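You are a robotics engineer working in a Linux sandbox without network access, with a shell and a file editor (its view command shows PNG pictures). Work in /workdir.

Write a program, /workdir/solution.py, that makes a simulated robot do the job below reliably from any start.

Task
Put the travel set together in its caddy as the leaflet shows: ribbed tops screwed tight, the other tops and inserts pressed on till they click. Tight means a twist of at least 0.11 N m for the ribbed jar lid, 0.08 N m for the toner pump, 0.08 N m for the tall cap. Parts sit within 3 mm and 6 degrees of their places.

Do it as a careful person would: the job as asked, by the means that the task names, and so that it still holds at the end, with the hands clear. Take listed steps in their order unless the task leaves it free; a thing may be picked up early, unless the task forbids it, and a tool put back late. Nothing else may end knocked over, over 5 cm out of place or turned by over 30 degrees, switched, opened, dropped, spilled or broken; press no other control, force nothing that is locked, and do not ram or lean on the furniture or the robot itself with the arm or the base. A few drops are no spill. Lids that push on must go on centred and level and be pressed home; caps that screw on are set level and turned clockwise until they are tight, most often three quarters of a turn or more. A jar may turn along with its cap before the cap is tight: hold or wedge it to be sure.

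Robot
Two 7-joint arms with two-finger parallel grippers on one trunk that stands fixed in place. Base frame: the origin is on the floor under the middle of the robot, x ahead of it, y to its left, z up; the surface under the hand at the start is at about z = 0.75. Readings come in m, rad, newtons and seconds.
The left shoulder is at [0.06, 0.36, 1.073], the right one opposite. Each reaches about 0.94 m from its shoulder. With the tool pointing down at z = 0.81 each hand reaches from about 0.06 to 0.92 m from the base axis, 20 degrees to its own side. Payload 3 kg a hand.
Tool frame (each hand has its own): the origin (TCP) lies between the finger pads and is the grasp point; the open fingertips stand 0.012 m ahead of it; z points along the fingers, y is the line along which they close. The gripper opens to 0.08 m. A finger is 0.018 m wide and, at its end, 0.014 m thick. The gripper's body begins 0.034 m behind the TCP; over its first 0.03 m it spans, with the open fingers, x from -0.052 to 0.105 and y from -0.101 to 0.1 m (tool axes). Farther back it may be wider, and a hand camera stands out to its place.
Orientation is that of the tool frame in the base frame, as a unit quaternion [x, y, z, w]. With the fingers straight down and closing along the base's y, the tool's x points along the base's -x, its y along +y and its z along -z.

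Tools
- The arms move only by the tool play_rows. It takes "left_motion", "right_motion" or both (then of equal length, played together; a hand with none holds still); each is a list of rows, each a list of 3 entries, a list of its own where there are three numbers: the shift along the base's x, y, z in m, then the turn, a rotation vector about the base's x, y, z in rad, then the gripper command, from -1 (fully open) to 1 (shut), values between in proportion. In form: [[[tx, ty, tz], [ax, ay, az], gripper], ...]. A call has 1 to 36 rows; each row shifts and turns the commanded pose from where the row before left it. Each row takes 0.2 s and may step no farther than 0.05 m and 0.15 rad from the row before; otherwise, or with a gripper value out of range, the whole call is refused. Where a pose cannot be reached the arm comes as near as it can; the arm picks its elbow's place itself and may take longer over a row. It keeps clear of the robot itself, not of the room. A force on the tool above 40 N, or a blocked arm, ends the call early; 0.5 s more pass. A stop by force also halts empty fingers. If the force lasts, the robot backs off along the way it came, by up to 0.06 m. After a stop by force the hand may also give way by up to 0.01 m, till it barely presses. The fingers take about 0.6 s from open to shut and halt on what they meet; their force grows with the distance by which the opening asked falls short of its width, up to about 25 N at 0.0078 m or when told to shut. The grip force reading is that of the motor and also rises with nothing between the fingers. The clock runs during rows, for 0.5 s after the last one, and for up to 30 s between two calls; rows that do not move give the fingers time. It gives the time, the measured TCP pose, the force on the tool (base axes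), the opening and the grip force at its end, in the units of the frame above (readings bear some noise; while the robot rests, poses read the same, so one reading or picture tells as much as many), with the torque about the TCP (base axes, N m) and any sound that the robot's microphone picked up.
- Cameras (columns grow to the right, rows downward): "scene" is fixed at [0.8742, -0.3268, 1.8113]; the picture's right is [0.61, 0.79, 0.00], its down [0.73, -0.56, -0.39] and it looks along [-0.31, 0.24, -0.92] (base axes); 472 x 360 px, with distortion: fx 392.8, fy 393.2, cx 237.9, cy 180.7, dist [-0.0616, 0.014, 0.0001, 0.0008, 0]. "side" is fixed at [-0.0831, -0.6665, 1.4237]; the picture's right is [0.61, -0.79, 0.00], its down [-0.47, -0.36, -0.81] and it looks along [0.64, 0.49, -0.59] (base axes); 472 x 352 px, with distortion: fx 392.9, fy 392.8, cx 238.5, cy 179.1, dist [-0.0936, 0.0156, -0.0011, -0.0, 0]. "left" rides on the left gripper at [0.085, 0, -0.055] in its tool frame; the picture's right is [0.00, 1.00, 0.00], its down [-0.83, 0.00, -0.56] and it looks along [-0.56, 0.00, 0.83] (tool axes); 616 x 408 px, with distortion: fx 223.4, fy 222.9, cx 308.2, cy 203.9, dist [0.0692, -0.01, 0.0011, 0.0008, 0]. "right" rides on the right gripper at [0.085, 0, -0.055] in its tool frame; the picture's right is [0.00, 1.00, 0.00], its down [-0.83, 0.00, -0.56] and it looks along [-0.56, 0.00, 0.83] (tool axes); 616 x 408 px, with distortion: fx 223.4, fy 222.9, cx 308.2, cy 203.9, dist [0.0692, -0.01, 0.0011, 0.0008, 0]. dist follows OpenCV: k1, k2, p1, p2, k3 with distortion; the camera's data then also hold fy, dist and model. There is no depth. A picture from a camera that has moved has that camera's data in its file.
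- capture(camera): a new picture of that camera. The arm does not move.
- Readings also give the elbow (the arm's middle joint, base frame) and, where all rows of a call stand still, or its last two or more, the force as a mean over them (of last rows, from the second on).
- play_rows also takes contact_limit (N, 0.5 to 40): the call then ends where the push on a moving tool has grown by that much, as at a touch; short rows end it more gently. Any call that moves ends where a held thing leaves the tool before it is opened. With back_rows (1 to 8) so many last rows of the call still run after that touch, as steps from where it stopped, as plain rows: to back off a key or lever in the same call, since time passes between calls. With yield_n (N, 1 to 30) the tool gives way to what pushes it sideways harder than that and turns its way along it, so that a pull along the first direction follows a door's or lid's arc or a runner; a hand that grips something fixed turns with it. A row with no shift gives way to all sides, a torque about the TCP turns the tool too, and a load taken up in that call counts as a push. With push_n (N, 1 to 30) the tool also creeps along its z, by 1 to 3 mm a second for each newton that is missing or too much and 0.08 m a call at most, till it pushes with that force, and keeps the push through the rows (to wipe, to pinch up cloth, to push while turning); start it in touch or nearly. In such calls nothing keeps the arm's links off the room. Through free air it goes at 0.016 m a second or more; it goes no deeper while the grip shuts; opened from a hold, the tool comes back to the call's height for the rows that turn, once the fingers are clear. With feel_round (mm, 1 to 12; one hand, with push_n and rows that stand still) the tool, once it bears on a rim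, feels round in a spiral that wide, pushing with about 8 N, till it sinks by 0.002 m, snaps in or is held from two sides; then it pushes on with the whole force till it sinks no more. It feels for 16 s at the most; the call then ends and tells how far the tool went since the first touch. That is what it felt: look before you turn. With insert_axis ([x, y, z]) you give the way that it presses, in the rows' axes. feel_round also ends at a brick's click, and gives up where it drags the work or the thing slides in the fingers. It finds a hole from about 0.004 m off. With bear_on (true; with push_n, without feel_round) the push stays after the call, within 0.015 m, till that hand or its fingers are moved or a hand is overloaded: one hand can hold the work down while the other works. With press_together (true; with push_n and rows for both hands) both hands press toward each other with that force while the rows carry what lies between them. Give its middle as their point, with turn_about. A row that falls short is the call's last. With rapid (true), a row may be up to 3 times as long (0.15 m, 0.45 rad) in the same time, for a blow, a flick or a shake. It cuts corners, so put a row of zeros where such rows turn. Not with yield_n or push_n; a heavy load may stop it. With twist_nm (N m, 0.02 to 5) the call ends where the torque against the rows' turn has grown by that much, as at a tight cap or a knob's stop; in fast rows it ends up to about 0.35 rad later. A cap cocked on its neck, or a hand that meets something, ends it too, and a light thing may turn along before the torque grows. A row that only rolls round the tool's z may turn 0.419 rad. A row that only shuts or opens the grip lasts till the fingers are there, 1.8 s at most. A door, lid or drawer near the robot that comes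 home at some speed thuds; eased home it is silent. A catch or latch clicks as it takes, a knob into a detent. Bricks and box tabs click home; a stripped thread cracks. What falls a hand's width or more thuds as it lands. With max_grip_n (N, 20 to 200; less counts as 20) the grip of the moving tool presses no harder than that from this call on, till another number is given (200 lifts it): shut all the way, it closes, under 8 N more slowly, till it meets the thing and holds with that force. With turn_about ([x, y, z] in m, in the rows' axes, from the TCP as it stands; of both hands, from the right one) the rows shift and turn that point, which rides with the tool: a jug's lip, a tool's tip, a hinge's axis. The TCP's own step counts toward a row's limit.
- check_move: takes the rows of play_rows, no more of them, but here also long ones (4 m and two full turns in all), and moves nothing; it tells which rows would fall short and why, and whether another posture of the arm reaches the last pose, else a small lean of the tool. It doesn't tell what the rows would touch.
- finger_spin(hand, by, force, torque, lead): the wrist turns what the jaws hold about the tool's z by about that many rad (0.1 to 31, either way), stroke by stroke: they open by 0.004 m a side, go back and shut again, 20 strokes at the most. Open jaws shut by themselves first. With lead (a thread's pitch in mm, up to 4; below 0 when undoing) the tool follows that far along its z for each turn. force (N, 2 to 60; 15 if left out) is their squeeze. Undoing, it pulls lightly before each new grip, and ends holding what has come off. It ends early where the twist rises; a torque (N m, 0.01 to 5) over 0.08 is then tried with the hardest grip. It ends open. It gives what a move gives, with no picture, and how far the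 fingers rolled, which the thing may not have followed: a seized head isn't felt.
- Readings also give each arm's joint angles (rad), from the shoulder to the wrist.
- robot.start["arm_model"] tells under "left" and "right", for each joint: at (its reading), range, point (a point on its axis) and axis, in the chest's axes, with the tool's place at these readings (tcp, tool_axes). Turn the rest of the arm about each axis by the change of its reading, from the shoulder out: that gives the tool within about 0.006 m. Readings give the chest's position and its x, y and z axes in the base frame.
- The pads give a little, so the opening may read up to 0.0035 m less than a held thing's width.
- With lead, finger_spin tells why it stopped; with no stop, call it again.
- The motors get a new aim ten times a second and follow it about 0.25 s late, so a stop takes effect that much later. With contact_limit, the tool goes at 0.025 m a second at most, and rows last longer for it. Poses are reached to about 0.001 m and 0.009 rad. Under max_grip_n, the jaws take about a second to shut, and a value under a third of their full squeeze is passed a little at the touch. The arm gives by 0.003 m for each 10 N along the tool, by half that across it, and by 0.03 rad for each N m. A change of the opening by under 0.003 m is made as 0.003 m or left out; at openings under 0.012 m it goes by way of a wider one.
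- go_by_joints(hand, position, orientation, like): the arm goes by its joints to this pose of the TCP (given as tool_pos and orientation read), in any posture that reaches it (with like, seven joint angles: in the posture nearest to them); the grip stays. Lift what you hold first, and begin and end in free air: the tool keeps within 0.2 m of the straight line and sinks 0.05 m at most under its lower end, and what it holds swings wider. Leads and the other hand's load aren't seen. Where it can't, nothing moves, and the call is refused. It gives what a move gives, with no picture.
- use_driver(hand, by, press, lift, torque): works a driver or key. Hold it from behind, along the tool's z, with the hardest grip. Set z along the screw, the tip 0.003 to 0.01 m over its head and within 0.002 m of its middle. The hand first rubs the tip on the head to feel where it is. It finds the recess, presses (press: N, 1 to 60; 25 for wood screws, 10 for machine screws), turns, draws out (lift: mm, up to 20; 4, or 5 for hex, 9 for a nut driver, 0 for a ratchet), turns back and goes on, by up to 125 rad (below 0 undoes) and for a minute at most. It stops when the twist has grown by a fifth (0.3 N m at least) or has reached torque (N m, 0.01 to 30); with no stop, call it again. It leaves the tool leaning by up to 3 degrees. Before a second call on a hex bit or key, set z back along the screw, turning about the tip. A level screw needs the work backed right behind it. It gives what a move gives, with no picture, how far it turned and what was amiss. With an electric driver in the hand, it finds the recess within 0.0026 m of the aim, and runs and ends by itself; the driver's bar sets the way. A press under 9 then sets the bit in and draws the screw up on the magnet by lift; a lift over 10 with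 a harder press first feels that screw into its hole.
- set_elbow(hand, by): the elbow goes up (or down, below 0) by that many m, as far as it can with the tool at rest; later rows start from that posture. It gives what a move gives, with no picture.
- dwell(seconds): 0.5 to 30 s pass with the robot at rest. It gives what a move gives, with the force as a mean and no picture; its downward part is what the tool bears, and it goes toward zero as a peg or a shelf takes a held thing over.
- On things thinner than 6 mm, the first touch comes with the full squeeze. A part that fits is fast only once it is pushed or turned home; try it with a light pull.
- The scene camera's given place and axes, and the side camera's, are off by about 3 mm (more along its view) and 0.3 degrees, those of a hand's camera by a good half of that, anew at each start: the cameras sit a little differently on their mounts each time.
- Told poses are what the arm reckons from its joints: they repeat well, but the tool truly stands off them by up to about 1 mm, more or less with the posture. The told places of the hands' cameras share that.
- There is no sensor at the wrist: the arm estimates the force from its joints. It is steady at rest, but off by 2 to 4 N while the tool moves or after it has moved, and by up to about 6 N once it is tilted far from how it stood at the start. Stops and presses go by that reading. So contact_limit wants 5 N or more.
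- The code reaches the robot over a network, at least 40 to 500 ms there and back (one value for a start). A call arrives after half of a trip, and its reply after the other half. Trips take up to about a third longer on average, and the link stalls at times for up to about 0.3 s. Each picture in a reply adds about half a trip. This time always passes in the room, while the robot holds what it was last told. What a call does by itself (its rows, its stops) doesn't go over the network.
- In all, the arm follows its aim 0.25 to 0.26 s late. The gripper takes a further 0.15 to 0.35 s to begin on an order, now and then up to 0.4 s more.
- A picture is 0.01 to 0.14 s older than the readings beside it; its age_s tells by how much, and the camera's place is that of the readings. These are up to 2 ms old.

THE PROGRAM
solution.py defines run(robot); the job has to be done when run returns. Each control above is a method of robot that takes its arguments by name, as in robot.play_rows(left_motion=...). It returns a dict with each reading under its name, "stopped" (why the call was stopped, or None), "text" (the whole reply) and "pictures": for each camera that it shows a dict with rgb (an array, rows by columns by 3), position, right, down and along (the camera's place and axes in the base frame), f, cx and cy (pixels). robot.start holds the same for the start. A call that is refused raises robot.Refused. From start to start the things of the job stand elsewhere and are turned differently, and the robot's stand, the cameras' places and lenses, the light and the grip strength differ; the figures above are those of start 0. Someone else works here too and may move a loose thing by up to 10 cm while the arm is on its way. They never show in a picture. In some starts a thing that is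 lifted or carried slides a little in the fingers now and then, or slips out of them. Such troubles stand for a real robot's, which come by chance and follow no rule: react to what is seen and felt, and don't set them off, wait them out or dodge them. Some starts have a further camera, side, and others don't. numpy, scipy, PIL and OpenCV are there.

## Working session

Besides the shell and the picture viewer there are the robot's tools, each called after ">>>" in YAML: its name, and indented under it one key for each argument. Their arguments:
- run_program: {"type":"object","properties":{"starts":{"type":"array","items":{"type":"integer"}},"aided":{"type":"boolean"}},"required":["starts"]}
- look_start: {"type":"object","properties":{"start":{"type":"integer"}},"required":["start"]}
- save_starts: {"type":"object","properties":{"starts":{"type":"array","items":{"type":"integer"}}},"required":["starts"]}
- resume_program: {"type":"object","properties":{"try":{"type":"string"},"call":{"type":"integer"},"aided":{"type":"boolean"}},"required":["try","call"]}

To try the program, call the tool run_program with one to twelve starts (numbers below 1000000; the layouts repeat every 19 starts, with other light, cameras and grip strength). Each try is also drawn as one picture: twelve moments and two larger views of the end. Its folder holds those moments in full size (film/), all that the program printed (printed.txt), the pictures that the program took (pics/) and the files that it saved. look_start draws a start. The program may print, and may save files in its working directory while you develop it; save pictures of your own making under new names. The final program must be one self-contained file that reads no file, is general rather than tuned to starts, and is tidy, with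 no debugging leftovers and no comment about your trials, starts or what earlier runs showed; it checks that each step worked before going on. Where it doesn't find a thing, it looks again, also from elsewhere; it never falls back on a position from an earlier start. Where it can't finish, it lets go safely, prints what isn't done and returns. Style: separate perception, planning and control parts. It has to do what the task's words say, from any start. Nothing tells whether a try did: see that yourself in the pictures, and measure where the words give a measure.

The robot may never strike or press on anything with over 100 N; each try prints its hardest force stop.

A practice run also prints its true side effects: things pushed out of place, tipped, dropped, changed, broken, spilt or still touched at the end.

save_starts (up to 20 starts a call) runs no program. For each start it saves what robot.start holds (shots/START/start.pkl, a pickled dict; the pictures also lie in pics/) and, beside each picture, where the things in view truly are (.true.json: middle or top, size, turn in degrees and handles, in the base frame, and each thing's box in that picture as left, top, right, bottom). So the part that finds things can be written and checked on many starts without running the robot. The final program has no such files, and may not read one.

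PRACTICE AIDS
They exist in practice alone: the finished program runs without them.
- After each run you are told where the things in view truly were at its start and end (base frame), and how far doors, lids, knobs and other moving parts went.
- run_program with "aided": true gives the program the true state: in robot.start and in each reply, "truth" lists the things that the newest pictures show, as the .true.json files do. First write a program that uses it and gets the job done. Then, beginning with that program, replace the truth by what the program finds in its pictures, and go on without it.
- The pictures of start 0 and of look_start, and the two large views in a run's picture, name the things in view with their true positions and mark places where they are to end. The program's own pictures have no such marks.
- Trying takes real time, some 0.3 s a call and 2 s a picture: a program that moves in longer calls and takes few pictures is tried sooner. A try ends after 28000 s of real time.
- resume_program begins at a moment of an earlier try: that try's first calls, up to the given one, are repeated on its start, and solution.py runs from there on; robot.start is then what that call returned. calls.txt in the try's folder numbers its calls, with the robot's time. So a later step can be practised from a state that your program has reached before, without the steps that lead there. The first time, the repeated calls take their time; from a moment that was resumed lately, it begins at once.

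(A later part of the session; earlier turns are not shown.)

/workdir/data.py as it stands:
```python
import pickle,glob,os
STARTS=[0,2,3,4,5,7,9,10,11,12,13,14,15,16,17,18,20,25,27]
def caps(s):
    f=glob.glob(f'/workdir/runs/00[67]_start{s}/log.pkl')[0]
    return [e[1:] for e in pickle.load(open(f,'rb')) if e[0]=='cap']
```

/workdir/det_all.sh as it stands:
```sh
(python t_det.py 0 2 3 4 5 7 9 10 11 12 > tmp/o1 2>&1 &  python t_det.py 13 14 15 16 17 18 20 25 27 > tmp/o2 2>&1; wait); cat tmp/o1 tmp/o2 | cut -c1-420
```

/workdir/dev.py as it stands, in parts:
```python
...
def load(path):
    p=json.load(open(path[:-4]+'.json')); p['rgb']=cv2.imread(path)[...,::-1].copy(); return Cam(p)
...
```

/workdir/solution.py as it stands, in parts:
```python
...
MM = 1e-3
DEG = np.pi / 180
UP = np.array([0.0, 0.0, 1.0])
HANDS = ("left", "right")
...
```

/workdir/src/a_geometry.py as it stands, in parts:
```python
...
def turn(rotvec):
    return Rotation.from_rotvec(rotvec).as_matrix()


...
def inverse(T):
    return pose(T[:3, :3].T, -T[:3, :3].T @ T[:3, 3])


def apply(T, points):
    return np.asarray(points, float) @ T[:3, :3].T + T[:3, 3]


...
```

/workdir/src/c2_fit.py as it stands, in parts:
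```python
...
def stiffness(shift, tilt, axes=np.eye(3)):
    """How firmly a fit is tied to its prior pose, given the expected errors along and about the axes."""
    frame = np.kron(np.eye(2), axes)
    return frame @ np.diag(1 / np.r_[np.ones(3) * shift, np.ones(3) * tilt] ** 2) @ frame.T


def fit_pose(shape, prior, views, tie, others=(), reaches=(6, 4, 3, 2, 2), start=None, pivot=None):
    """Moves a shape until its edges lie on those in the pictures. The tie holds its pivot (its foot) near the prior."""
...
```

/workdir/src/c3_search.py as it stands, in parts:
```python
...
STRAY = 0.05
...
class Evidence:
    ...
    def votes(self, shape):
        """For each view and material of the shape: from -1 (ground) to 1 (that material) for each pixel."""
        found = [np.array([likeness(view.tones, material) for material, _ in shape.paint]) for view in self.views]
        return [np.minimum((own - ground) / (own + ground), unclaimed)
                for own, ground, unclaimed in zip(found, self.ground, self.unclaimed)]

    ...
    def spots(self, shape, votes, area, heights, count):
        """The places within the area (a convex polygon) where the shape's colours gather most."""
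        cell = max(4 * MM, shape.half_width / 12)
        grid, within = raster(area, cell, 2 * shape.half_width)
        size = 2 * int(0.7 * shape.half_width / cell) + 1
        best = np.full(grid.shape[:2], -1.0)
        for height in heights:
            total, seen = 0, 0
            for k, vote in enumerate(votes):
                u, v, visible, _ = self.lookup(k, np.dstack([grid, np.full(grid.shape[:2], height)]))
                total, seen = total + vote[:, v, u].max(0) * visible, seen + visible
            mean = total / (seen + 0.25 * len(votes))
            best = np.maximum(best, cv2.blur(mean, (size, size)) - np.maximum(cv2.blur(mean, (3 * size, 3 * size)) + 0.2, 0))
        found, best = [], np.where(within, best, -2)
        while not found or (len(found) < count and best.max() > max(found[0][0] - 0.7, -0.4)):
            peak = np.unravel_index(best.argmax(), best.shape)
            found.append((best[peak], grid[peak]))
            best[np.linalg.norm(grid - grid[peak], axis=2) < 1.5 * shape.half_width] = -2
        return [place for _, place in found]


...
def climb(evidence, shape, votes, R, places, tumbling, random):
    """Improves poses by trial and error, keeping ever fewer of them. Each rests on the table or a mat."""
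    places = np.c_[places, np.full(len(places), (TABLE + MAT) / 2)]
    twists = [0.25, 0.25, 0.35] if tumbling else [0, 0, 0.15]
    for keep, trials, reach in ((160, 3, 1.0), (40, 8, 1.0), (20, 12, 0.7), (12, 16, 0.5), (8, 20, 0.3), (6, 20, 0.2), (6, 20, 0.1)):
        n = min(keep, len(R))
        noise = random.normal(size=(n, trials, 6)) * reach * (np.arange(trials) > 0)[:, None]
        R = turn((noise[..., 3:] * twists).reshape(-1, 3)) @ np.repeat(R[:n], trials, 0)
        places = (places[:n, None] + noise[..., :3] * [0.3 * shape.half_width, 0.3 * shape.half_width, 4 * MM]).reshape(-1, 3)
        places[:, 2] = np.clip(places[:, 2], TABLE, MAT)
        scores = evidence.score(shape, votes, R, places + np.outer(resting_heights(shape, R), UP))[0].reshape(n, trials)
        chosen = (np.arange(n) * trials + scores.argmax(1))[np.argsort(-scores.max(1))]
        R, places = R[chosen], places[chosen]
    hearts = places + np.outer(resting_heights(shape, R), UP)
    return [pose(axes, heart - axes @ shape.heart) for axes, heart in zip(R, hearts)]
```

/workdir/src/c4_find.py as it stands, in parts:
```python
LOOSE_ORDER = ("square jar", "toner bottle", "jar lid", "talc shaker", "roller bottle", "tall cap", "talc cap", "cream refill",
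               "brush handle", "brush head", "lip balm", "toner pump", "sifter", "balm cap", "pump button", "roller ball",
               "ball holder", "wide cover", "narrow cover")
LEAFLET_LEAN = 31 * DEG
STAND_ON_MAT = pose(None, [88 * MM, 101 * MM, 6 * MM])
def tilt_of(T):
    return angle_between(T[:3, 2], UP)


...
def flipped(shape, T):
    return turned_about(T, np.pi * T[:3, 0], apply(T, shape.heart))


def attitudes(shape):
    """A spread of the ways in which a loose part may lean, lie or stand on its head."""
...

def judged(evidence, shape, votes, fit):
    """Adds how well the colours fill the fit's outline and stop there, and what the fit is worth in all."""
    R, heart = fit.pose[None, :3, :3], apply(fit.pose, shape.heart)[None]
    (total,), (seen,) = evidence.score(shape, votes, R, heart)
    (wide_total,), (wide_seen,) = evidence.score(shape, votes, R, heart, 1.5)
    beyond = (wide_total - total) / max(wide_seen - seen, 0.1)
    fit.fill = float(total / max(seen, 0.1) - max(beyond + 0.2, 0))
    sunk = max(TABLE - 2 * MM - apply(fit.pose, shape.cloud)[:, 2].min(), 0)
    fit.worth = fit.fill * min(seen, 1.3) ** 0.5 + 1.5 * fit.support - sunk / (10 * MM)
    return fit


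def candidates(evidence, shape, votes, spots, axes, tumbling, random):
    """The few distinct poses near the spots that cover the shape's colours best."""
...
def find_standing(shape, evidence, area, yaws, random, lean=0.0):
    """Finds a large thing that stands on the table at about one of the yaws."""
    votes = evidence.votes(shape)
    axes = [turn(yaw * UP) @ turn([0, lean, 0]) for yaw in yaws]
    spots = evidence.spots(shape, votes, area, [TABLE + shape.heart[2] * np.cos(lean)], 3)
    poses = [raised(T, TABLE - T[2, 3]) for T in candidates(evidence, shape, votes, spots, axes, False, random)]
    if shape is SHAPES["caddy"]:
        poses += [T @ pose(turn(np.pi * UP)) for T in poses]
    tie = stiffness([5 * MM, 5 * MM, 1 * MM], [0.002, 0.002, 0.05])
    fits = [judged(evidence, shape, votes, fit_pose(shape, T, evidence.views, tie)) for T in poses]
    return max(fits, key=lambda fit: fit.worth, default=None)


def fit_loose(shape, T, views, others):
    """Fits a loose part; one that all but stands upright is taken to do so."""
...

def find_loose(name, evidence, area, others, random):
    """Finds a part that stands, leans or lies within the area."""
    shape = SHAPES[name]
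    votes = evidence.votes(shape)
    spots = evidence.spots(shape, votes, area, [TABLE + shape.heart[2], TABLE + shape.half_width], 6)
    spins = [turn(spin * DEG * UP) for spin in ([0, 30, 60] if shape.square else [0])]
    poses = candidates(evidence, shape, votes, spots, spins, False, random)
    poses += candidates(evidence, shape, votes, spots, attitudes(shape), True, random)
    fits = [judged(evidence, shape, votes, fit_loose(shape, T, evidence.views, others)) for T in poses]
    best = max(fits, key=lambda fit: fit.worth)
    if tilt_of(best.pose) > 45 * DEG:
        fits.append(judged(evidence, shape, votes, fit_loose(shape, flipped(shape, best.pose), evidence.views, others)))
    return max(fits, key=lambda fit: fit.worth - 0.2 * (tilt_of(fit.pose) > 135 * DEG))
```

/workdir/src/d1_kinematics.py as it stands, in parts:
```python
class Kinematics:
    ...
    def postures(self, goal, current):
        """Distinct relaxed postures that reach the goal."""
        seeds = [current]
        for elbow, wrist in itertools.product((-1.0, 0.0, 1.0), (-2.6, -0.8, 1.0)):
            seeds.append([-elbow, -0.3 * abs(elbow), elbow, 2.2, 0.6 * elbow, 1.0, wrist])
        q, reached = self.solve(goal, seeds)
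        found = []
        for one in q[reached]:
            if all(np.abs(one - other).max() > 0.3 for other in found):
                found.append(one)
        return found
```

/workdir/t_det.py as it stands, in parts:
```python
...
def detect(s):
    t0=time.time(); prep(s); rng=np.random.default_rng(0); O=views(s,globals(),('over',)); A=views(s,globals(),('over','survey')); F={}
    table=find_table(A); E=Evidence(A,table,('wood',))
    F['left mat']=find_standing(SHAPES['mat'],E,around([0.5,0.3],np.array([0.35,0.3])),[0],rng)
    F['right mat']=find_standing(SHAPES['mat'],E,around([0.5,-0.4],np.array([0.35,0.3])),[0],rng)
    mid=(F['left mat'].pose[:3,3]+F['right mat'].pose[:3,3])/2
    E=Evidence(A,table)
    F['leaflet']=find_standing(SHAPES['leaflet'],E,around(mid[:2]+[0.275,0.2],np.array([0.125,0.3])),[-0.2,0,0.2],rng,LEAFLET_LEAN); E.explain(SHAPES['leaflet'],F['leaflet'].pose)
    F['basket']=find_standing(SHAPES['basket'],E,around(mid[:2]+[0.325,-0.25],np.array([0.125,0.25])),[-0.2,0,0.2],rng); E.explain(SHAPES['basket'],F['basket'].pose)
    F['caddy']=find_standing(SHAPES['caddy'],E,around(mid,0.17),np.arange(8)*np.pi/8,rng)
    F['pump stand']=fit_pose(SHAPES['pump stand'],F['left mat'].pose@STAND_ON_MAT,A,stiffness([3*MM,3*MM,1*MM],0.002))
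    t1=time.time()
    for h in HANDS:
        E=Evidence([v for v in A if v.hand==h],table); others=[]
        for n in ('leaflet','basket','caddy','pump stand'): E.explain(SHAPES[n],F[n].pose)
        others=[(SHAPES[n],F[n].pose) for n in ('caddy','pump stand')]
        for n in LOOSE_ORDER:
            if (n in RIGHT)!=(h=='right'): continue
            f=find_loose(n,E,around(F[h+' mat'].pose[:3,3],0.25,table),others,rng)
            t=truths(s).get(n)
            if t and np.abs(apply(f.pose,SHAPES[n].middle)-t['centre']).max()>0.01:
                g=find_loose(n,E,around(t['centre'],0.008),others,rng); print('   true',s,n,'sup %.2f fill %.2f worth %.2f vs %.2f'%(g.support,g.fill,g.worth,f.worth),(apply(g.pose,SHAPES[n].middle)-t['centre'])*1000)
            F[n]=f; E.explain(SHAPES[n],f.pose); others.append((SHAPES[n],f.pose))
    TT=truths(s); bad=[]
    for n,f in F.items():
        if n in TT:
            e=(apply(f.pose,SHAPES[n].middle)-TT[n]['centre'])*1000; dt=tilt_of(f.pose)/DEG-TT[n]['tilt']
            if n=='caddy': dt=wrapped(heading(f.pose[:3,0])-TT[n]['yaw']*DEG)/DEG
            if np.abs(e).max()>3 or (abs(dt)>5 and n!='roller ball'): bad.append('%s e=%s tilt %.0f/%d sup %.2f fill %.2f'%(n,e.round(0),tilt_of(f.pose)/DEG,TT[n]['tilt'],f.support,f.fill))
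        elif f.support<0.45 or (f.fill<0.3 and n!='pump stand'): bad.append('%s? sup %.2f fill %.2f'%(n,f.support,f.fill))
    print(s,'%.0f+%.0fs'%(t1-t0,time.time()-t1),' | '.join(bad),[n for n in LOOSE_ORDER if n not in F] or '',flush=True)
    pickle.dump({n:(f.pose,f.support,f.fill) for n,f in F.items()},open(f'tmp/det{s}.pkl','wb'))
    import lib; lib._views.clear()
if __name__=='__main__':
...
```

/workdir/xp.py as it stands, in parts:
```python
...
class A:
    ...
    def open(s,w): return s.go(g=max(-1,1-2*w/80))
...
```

```bash
cd /workdir && python - <<'E'
s=open('/workdir/src/c4_find.py').read()
i=s.index('def find_loose')
s=s[:i]+'''def find_loose(name, evidence, area, others, mats, random):
    """Finds a part that stands, leans or lies within the area."""
    shape = SHAPES[name]
    votes = evidence.votes(shape)

    def rated(T):
        fit = judged(evidence, shape, votes, fit_loose(shape, T, evidence.views, others))
        fit.worth -= unrest(shape, fit.pose, mats) / (10 * MM) + 0.2 * (tilt_of(fit.pose) > 105 * DEG)
        return fit

    spins = [turn(spin * DEG * UP) for spin in ([0, 30, 60] if shape.square else [0])]
    fits = []
    for rank, (strength, spot) in enumerate(evidence.spots(shape, votes, area, [TABLE + shape.heart[2], TABLE + shape.half_width], 12)):
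        best = max([fit.worth for fit in fits], default=0)
        if best > CONVINCING and (rank > 2 or strength < 0.1):
            break
        here = [rated(T) for T in candidates(evidence, shape, votes, [spot], spins, False, random)[:2]]
        if max(fit.worth for fit in here) < PLAIN:
            here += [rated(T) for T in candidates(evidence, shape, votes, [spot], attitudes(shape), True, random)[:3]]
        fits += here
    best = max(fits, key=lambda fit: fit.worth)
    if tilt_of(best.pose) > 45 * DEG:
        return max(best, rated(flipped(shape, best.pose)), key=lambda fit: fit.worth)
    return best
'''
s=s.replace('''    sunk = max(TABLE - 2 * MM - apply(fit.pose, shape.cloud)[:, 2].min(), 0)
    fit.worth = fit.fill * min(seen, 1.3) ** 0.5 + 1.5 * fit.support - sunk / (10 * MM)
''','''    fit.worth = fit.fill * min(seen, 1.3) ** 0.5 + 1.5 * fit.support
''')
s=s.replace('''def judged(''','''def floor_under(points, mats, margin=0.0):
    """The height of the table or mat under each point, with the mats taken larger by the margin."""
    half = SHAPES["mat"].solids[0].core + MM + margin
    on_mat = [(np.abs(apply(inverse(mat), points)[..., :2]) < half).all(-1) for mat in mats]
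    return np.where(np.any(on_mat, 0), MAT, TABLE)


def unrest(shape, T, mats):
    """How far a pose would have a thing sink into the table or a mat, or float above them."""
    cloud = apply(T, shape.cloud)
    sunk = (floor_under(cloud, mats, -4 * MM) - cloud[:, 2]).max()
    afloat = (cloud[:, 2] - floor_under(cloud, mats, 4 * MM)).min()
    return max(sunk - 2 * MM, afloat - 2 * MM, 0.0)


def judged(''')
s=s.replace("LEAFLET_LEAN =","CONVINCING, PLAIN = 1.4, 2.0\nLEAFLET_LEAN =")
s=s.replace("spots = evidence.spots(shape, votes, area, [TABLE + shape.heart[2] * np.cos(lean)], 3)","spots = [spot for _, spot in evidence.spots(shape, votes, area, [TABLE + shape.heart[2] * np.cos(lean)], 3)]")
s=s.replace('''    tie = stiffness([5 * MM, 5 * MM, 1 * MM], [0.002, 0.002, 0.05])
    fits = [judged(evidence, shape, votes, fit_pose(shape, T, evidence.views, tie)) for T in poses]
''','''    tie = stiffness([10 * MM, 10 * MM, 0.5 * MM], [0.001, 0.001, 0.1])
    fits = [judged(evidence, shape, votes, fit_pose(shape, T, evidence.views, tie, (), (14, 10, 7, 5, 3, 2))) for T in poses]
''')
open('/workdir/src/c4_find.py','w').write(s)
s=open('/workdir/src/c3_search.py').read()
s=s.replace("        return [place for _, place in found]\n","        return found\n").replace('''"""The places within the area (a convex polygon) where the shape's colours gather most."""''','''"""How strongly and where the shape's colours gather within the area (a convex polygon), the best first."""''')
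s=s.replace("((160, 3, 1.0), (40, 8, 1.0), (20, 12, 0.7), (12, 16, 0.5), (8, 20, 0.3), (6, 20, 0.2), (6, 20, 0.1))","((60, 6, 1.0), (16, 12, 1.0), (10, 14, 0.7), (6, 16, 0.5), (5, 20, 0.3), (4, 20, 0.2), (4, 20, 0.1))")
open('/workdir/src/c3_search.py','w').write(s)
s=open('t_det.py').read()
s=s.replace("others,rng)","others,[F[k+' mat'].pose for k in HANDS],rng)").replace("(f.pose,f.support,f.fill)","(f.pose,f.support,f.fill)").replace("elif f.support<0.45 or","elif f.support<(0.45 if n in LOOSE_ORDER else 0.33) or")
s=s.replace("    import lib;","    pickle.dump({n:f.worth for n,f in F.items()},open(f'tmp/worth{s}.pkl','wb'))\n    import lib;")
open('t_det.py','w').write(s)
E
bash det_all.sh; python - <<'E'
from lib import *
W=[pickle.load(open(f'tmp/worth{s}.pkl','rb')) for s in STARTS]
print('; '.join('%s %.1f/%.1f'%(n,min(w[n] for w in W),np.median([w[n] for w in W])) for n in W[0]))
E
```

```text
0 6+13s  
2 5+11s  
3 6+12s  
4 6+13s  
5 6+13s  
7 6+15s  
9 5+13s  
10 5+13s  
11 5+12s left mat? sup 0.23 fill 0.50 | pump stand? sup 0.27 fill 0.00 
12 4+10s  
13 6+14s toner pump e=[ 0. -0.  4.] tilt 98/90 sup 0.59 fill 0.75 
14 5+11s  
15 5+13s pump button e=[0. 0. 1.] tilt 6/0 sup 0.77 fill 0.82 
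16 5+12s  
17 6+16s  
18 6+16s  
20 6+14s right mat? sup 0.24 fill 0.68 
25 5+12s left mat? sup 0.19 fill 0.46 | pump stand? sup 0.26 fill 0.00 
27 5+12s  
left mat 0.7/1.5; right mat 1.0/1.8; leaflet 1.0/1.3; basket 1.1/1.2; caddy 1.8/2.0; pump stand 0.0/0.0; square jar 1.8/2.0; toner bottle 1.5/1.8; jar lid 2.1/2.2; roller bottle 1.5/1.8; cream refill 1.9/2.1; lip balm 1.5/1.9; toner pump 1.5/1.9; balm cap 1.6/2.0; pump button 1.6/2.0; ball holder 1.8/2.0; narrow cover 1.5/1.8; talc shaker 1.5/1.7; tall cap 1.5/1.8; talc cap 1.9/2.2; brush handle 1.4/1.7; brush head 1.8/2.0; sifter 2.0/2.3; roller ball 2.1/2.2; wide cover 1.2/1.4
```

```bash
cd /workdir; python t_over.py 11 20
```

```text
(no output)
```

View /workdir/tmp/a.png

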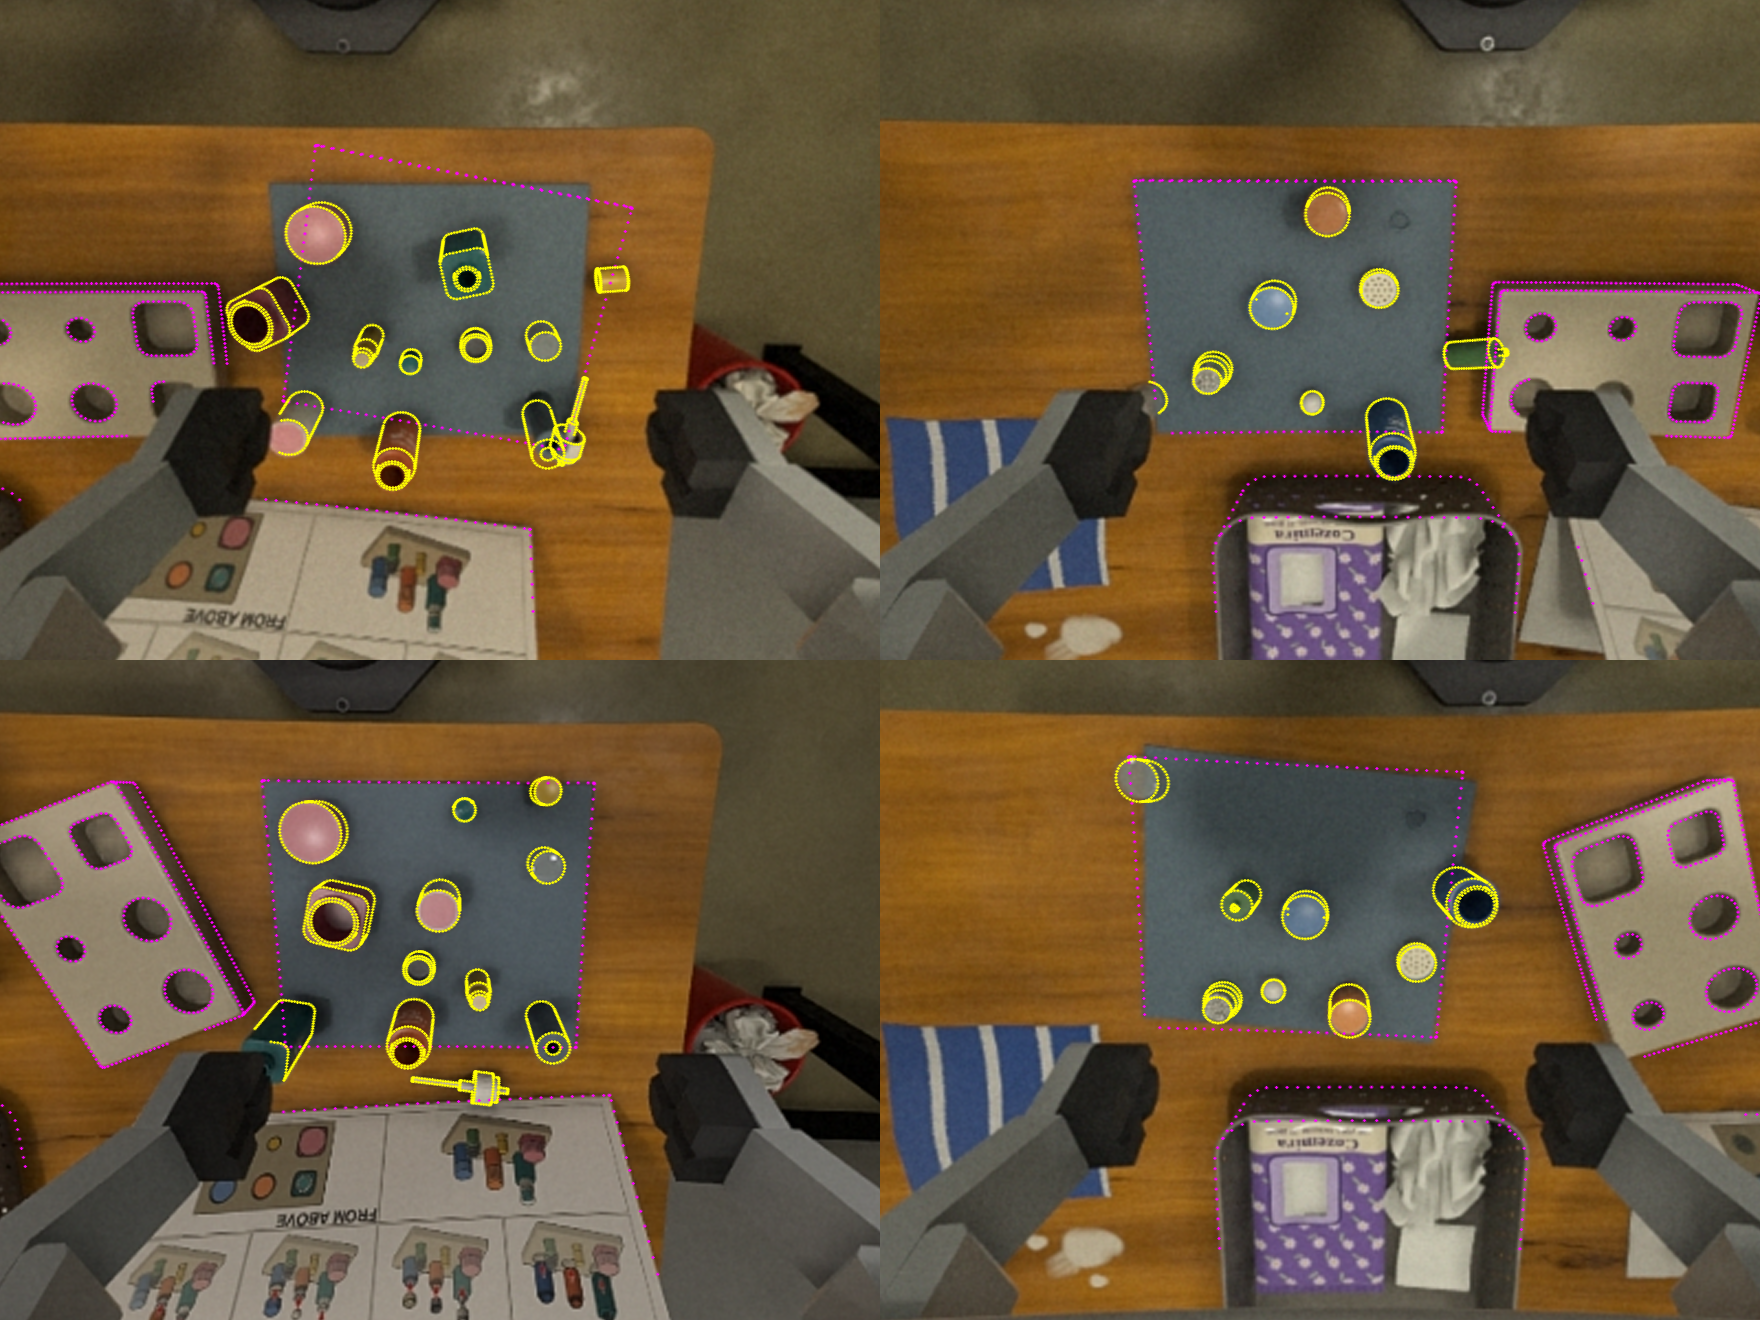

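```bash
cd /workdir && python - <<'E'
s=open('/workdir/src/c3_search.py').read()
s=s.replace('''        return [np.minimum((own - ground)''','''        if shape is SHAPES["mat"]:
            found = [own + STRAY for own in found]
        return [np.minimum((own - ground)''').replace('''from -1 (ground) to 1 (that material) for each pixel."""''','''from -1 (ground) to 1 (that material) for each pixel.

        Stray colours say nothing against a mat, since things stand on it."""''')
open('/workdir/src/c3_search.py','w').write(s)
s=open('t_det.py').read().replace(",[0],rng)",",[-0.15,0,0.15],rng)"); open('t_det.py','w').write(s)
s=open('t_colfit.py').read().replace("K={","K={'mat':2,'wood':2,"); open('t_colfit.py','w').write(s)
E
(python t_col1.py 11 20 25 && python t_colfit.py tmp/col1.pkl && grep -E '"(mat|wood)"' src/b4_colours.py) & python t_shape.py; wait; bash det_all.sh;  python - <<'E'
from lib import *
W=[pickle.load(open(f'tmp/worth{s}.pkl','rb')) for s in STARTS]
print('; '.join('%s %.1f/%.1f'%(n,min(w[n] for w in W),np.median([w[n] for w in W])) for n in W[0]))
E
```

```text
    "mat": [(1, -2, 448, 6, 6, 23, -6, -18, 2), (-14, 3, 465, 2, 2, 17, -11, -5, 11)],
    "wood": [(37, -93, 411, 3, 14, 31, -65, -3, 14), (37, -90, 449, 3, 13, 16, -56, -26, 17)],
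mat 35 sup 0.86->0.87 118.1>118.2 133.3>133.3
basket 15 sup 0.70->0.73 29.2>29.0 63>62.2 91.7>91.9
caddy 19 sup 0.83->0.84 3.4>3.5 3.5>3.6 22.4>21.8 64>64.0 9.2>9.1 9.6>9.5 18.3>18.3 19.7>19.7 11.9>11.8 12.8>12.9 10.7>10.7 12.7>12.7
pump stand 17 sup 0.67->0.83 58.6>61.0 13.3>13.3 5.8>5.8
square jar 19 sup 0.81->0.83 23.7>23.6 10.8>10.9 31.1>31.9 0.6>0.9 1>0.5 40.2>40.7 19.5>19.5 16.9>16.9
toner bottle 19 sup 0.76->0.77 17.5>17.4 7.4>7.1 71.6>71.5 0.5>0.8 1>0.3 83.4>83.6 9>9.1 7.3>7.2
jar lid 19 sup 0.86->0.86 23.8>23.8 0.3>0.3 0.6>0.3
roller bottle 19 sup 0.73->0.79 17.3>17.2 54.5>55.4 0.7>0.9 1.2>0.3 64.1>64.6 13.1>13.1 11.1>11.1
cream refill 19 sup 0.83->0.83 16.4>16.4 46.3>46.8 1.1>1.6
lip balm 19 sup 0.78->0.80 9.8>9.7 31.8>32.2 0.5>0.9 7.9>8.1 44.4>43.9 6.7>6.7 48.7>49.0
toner pump 18 sup 0.78->0.78 1.7>1.8 44.3>44.7 4.2>4.3 57.5>57.9 13.7>13.6 73.8>74.1 10.9>10.8 79.3>79.6 2.3>2.2
balm cap 19 sup 0.84->0.84 10.2>10.2 22.8>23.0 8.4>8.8
pump button 19 sup 0.82->0.83 8.8>8.8 14.2>14.5
ball holder 19 sup 0.79->0.79 7>7.3 19.4>19.7 12.9>12.9 10.5>10.5
narrow cover 19 sup 0.70->0.71 13.1>13.0 24.5>24.7
talc shaker 19 sup 0.65->0.66 18.9>18.9 55.5>55.4 0.3>0.6 2.5>2.6 64.9>65.2 15.3>15.3 13.5>13.5
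tall cap 19 sup 0.61->0.61 17.2>17.2 1.4>1.9 1.6>1.1
talc cap 19 sup 0.81->0.82 18.7>18.7 21>21.3
brush handle 19 sup 0.68->0.68 11.8>11.8 45.4>45.5 0.3>0.5 1.1>0.8 53.6>53.8 2.6>2.5
brush head 19 sup 0.78->0.78 16>15.9 8.3>8.5 13.6>13.6 12.4>12.5 12.1>12.1 23.9>24.1
sifter 19 sup 0.82->0.82 5.4>5.3 15.9>15.9 14.8>14.7
wide cover 19 sup 0.63->0.63 15.8>15.8 24.5>25.2
0 6+12s  
2 6+10s  
3 6+11s  
4 6+11s  
5 4+11s  
7 5+12s  
9 5+11s  
10 5+12s  
11 5+14s  
12 4+10s  
13 6+12s  
14 6+11s  
15 5+12s  
16 5+16s  
17 6+12s  
18 5+12s  
20 5+13s  
25 5+12s  
27 5+13s  
left mat 1.7/1.7; right mat 1.8/1.9; leaflet 0.9/1.2; basket 1.1/1.1; caddy 1.8/2.0; pump stand 0.0/0.0; square jar 1.8/2.1; toner bottle 1.5/1.8; jar lid 2.1/2.2; roller bottle 1.6/1.9; cream refill 1.5/1.9; lip balm 1.5/1.9; toner pump 1.7/1.8; balm cap 1.6/2.0; pump button 1.5/2.0; ball holder 1.5/1.8; narrow cover 1.6/1.8; talc shaker 1.4/1.7; tall cap 1.5/1.8; talc cap 2.0/2.2; brush handle 1.3/1.7; brush head 1.6/1.9; sifter 1.7/2.2; roller ball 2.0/2.1; wide cover 1.1/1.3
```

```bash
cd /workdir; ls; wc -l src/*
```

```text
b2.tmpl
base.py
calib1.py
data.py
det_all.sh
dev.py
e1.py
e10.py
e11.py
e2.py
e3.py
e4.py
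e5.py
e6.py
e7.py
e8.py
e9.py
good.py
lib.py
lib_truth.py
mk.sh
pics
runs
shape_fit.py
shots
solution.py
src
start0
t.py
t_col0.py
t_col1.py
t_colfit.py
t_colplot.py
t_det.py
t_over.py
t_pad.py
t_shape.py
t_show.py
t_val.py
tmp
up.py
xp.py
  108 src/a_geometry.py
  172 src/b1_shapes.py
   70 src/b2_parts.py
   10 src/b3_gripper.py
   27 src/b4_colours.py
   93 src/c1_camera.py
  122 src/c2_fit.py
  180 src/c3_search.py
  118 src/c4_find.py
   71 src/d1_kinematics.py
  971 total
```

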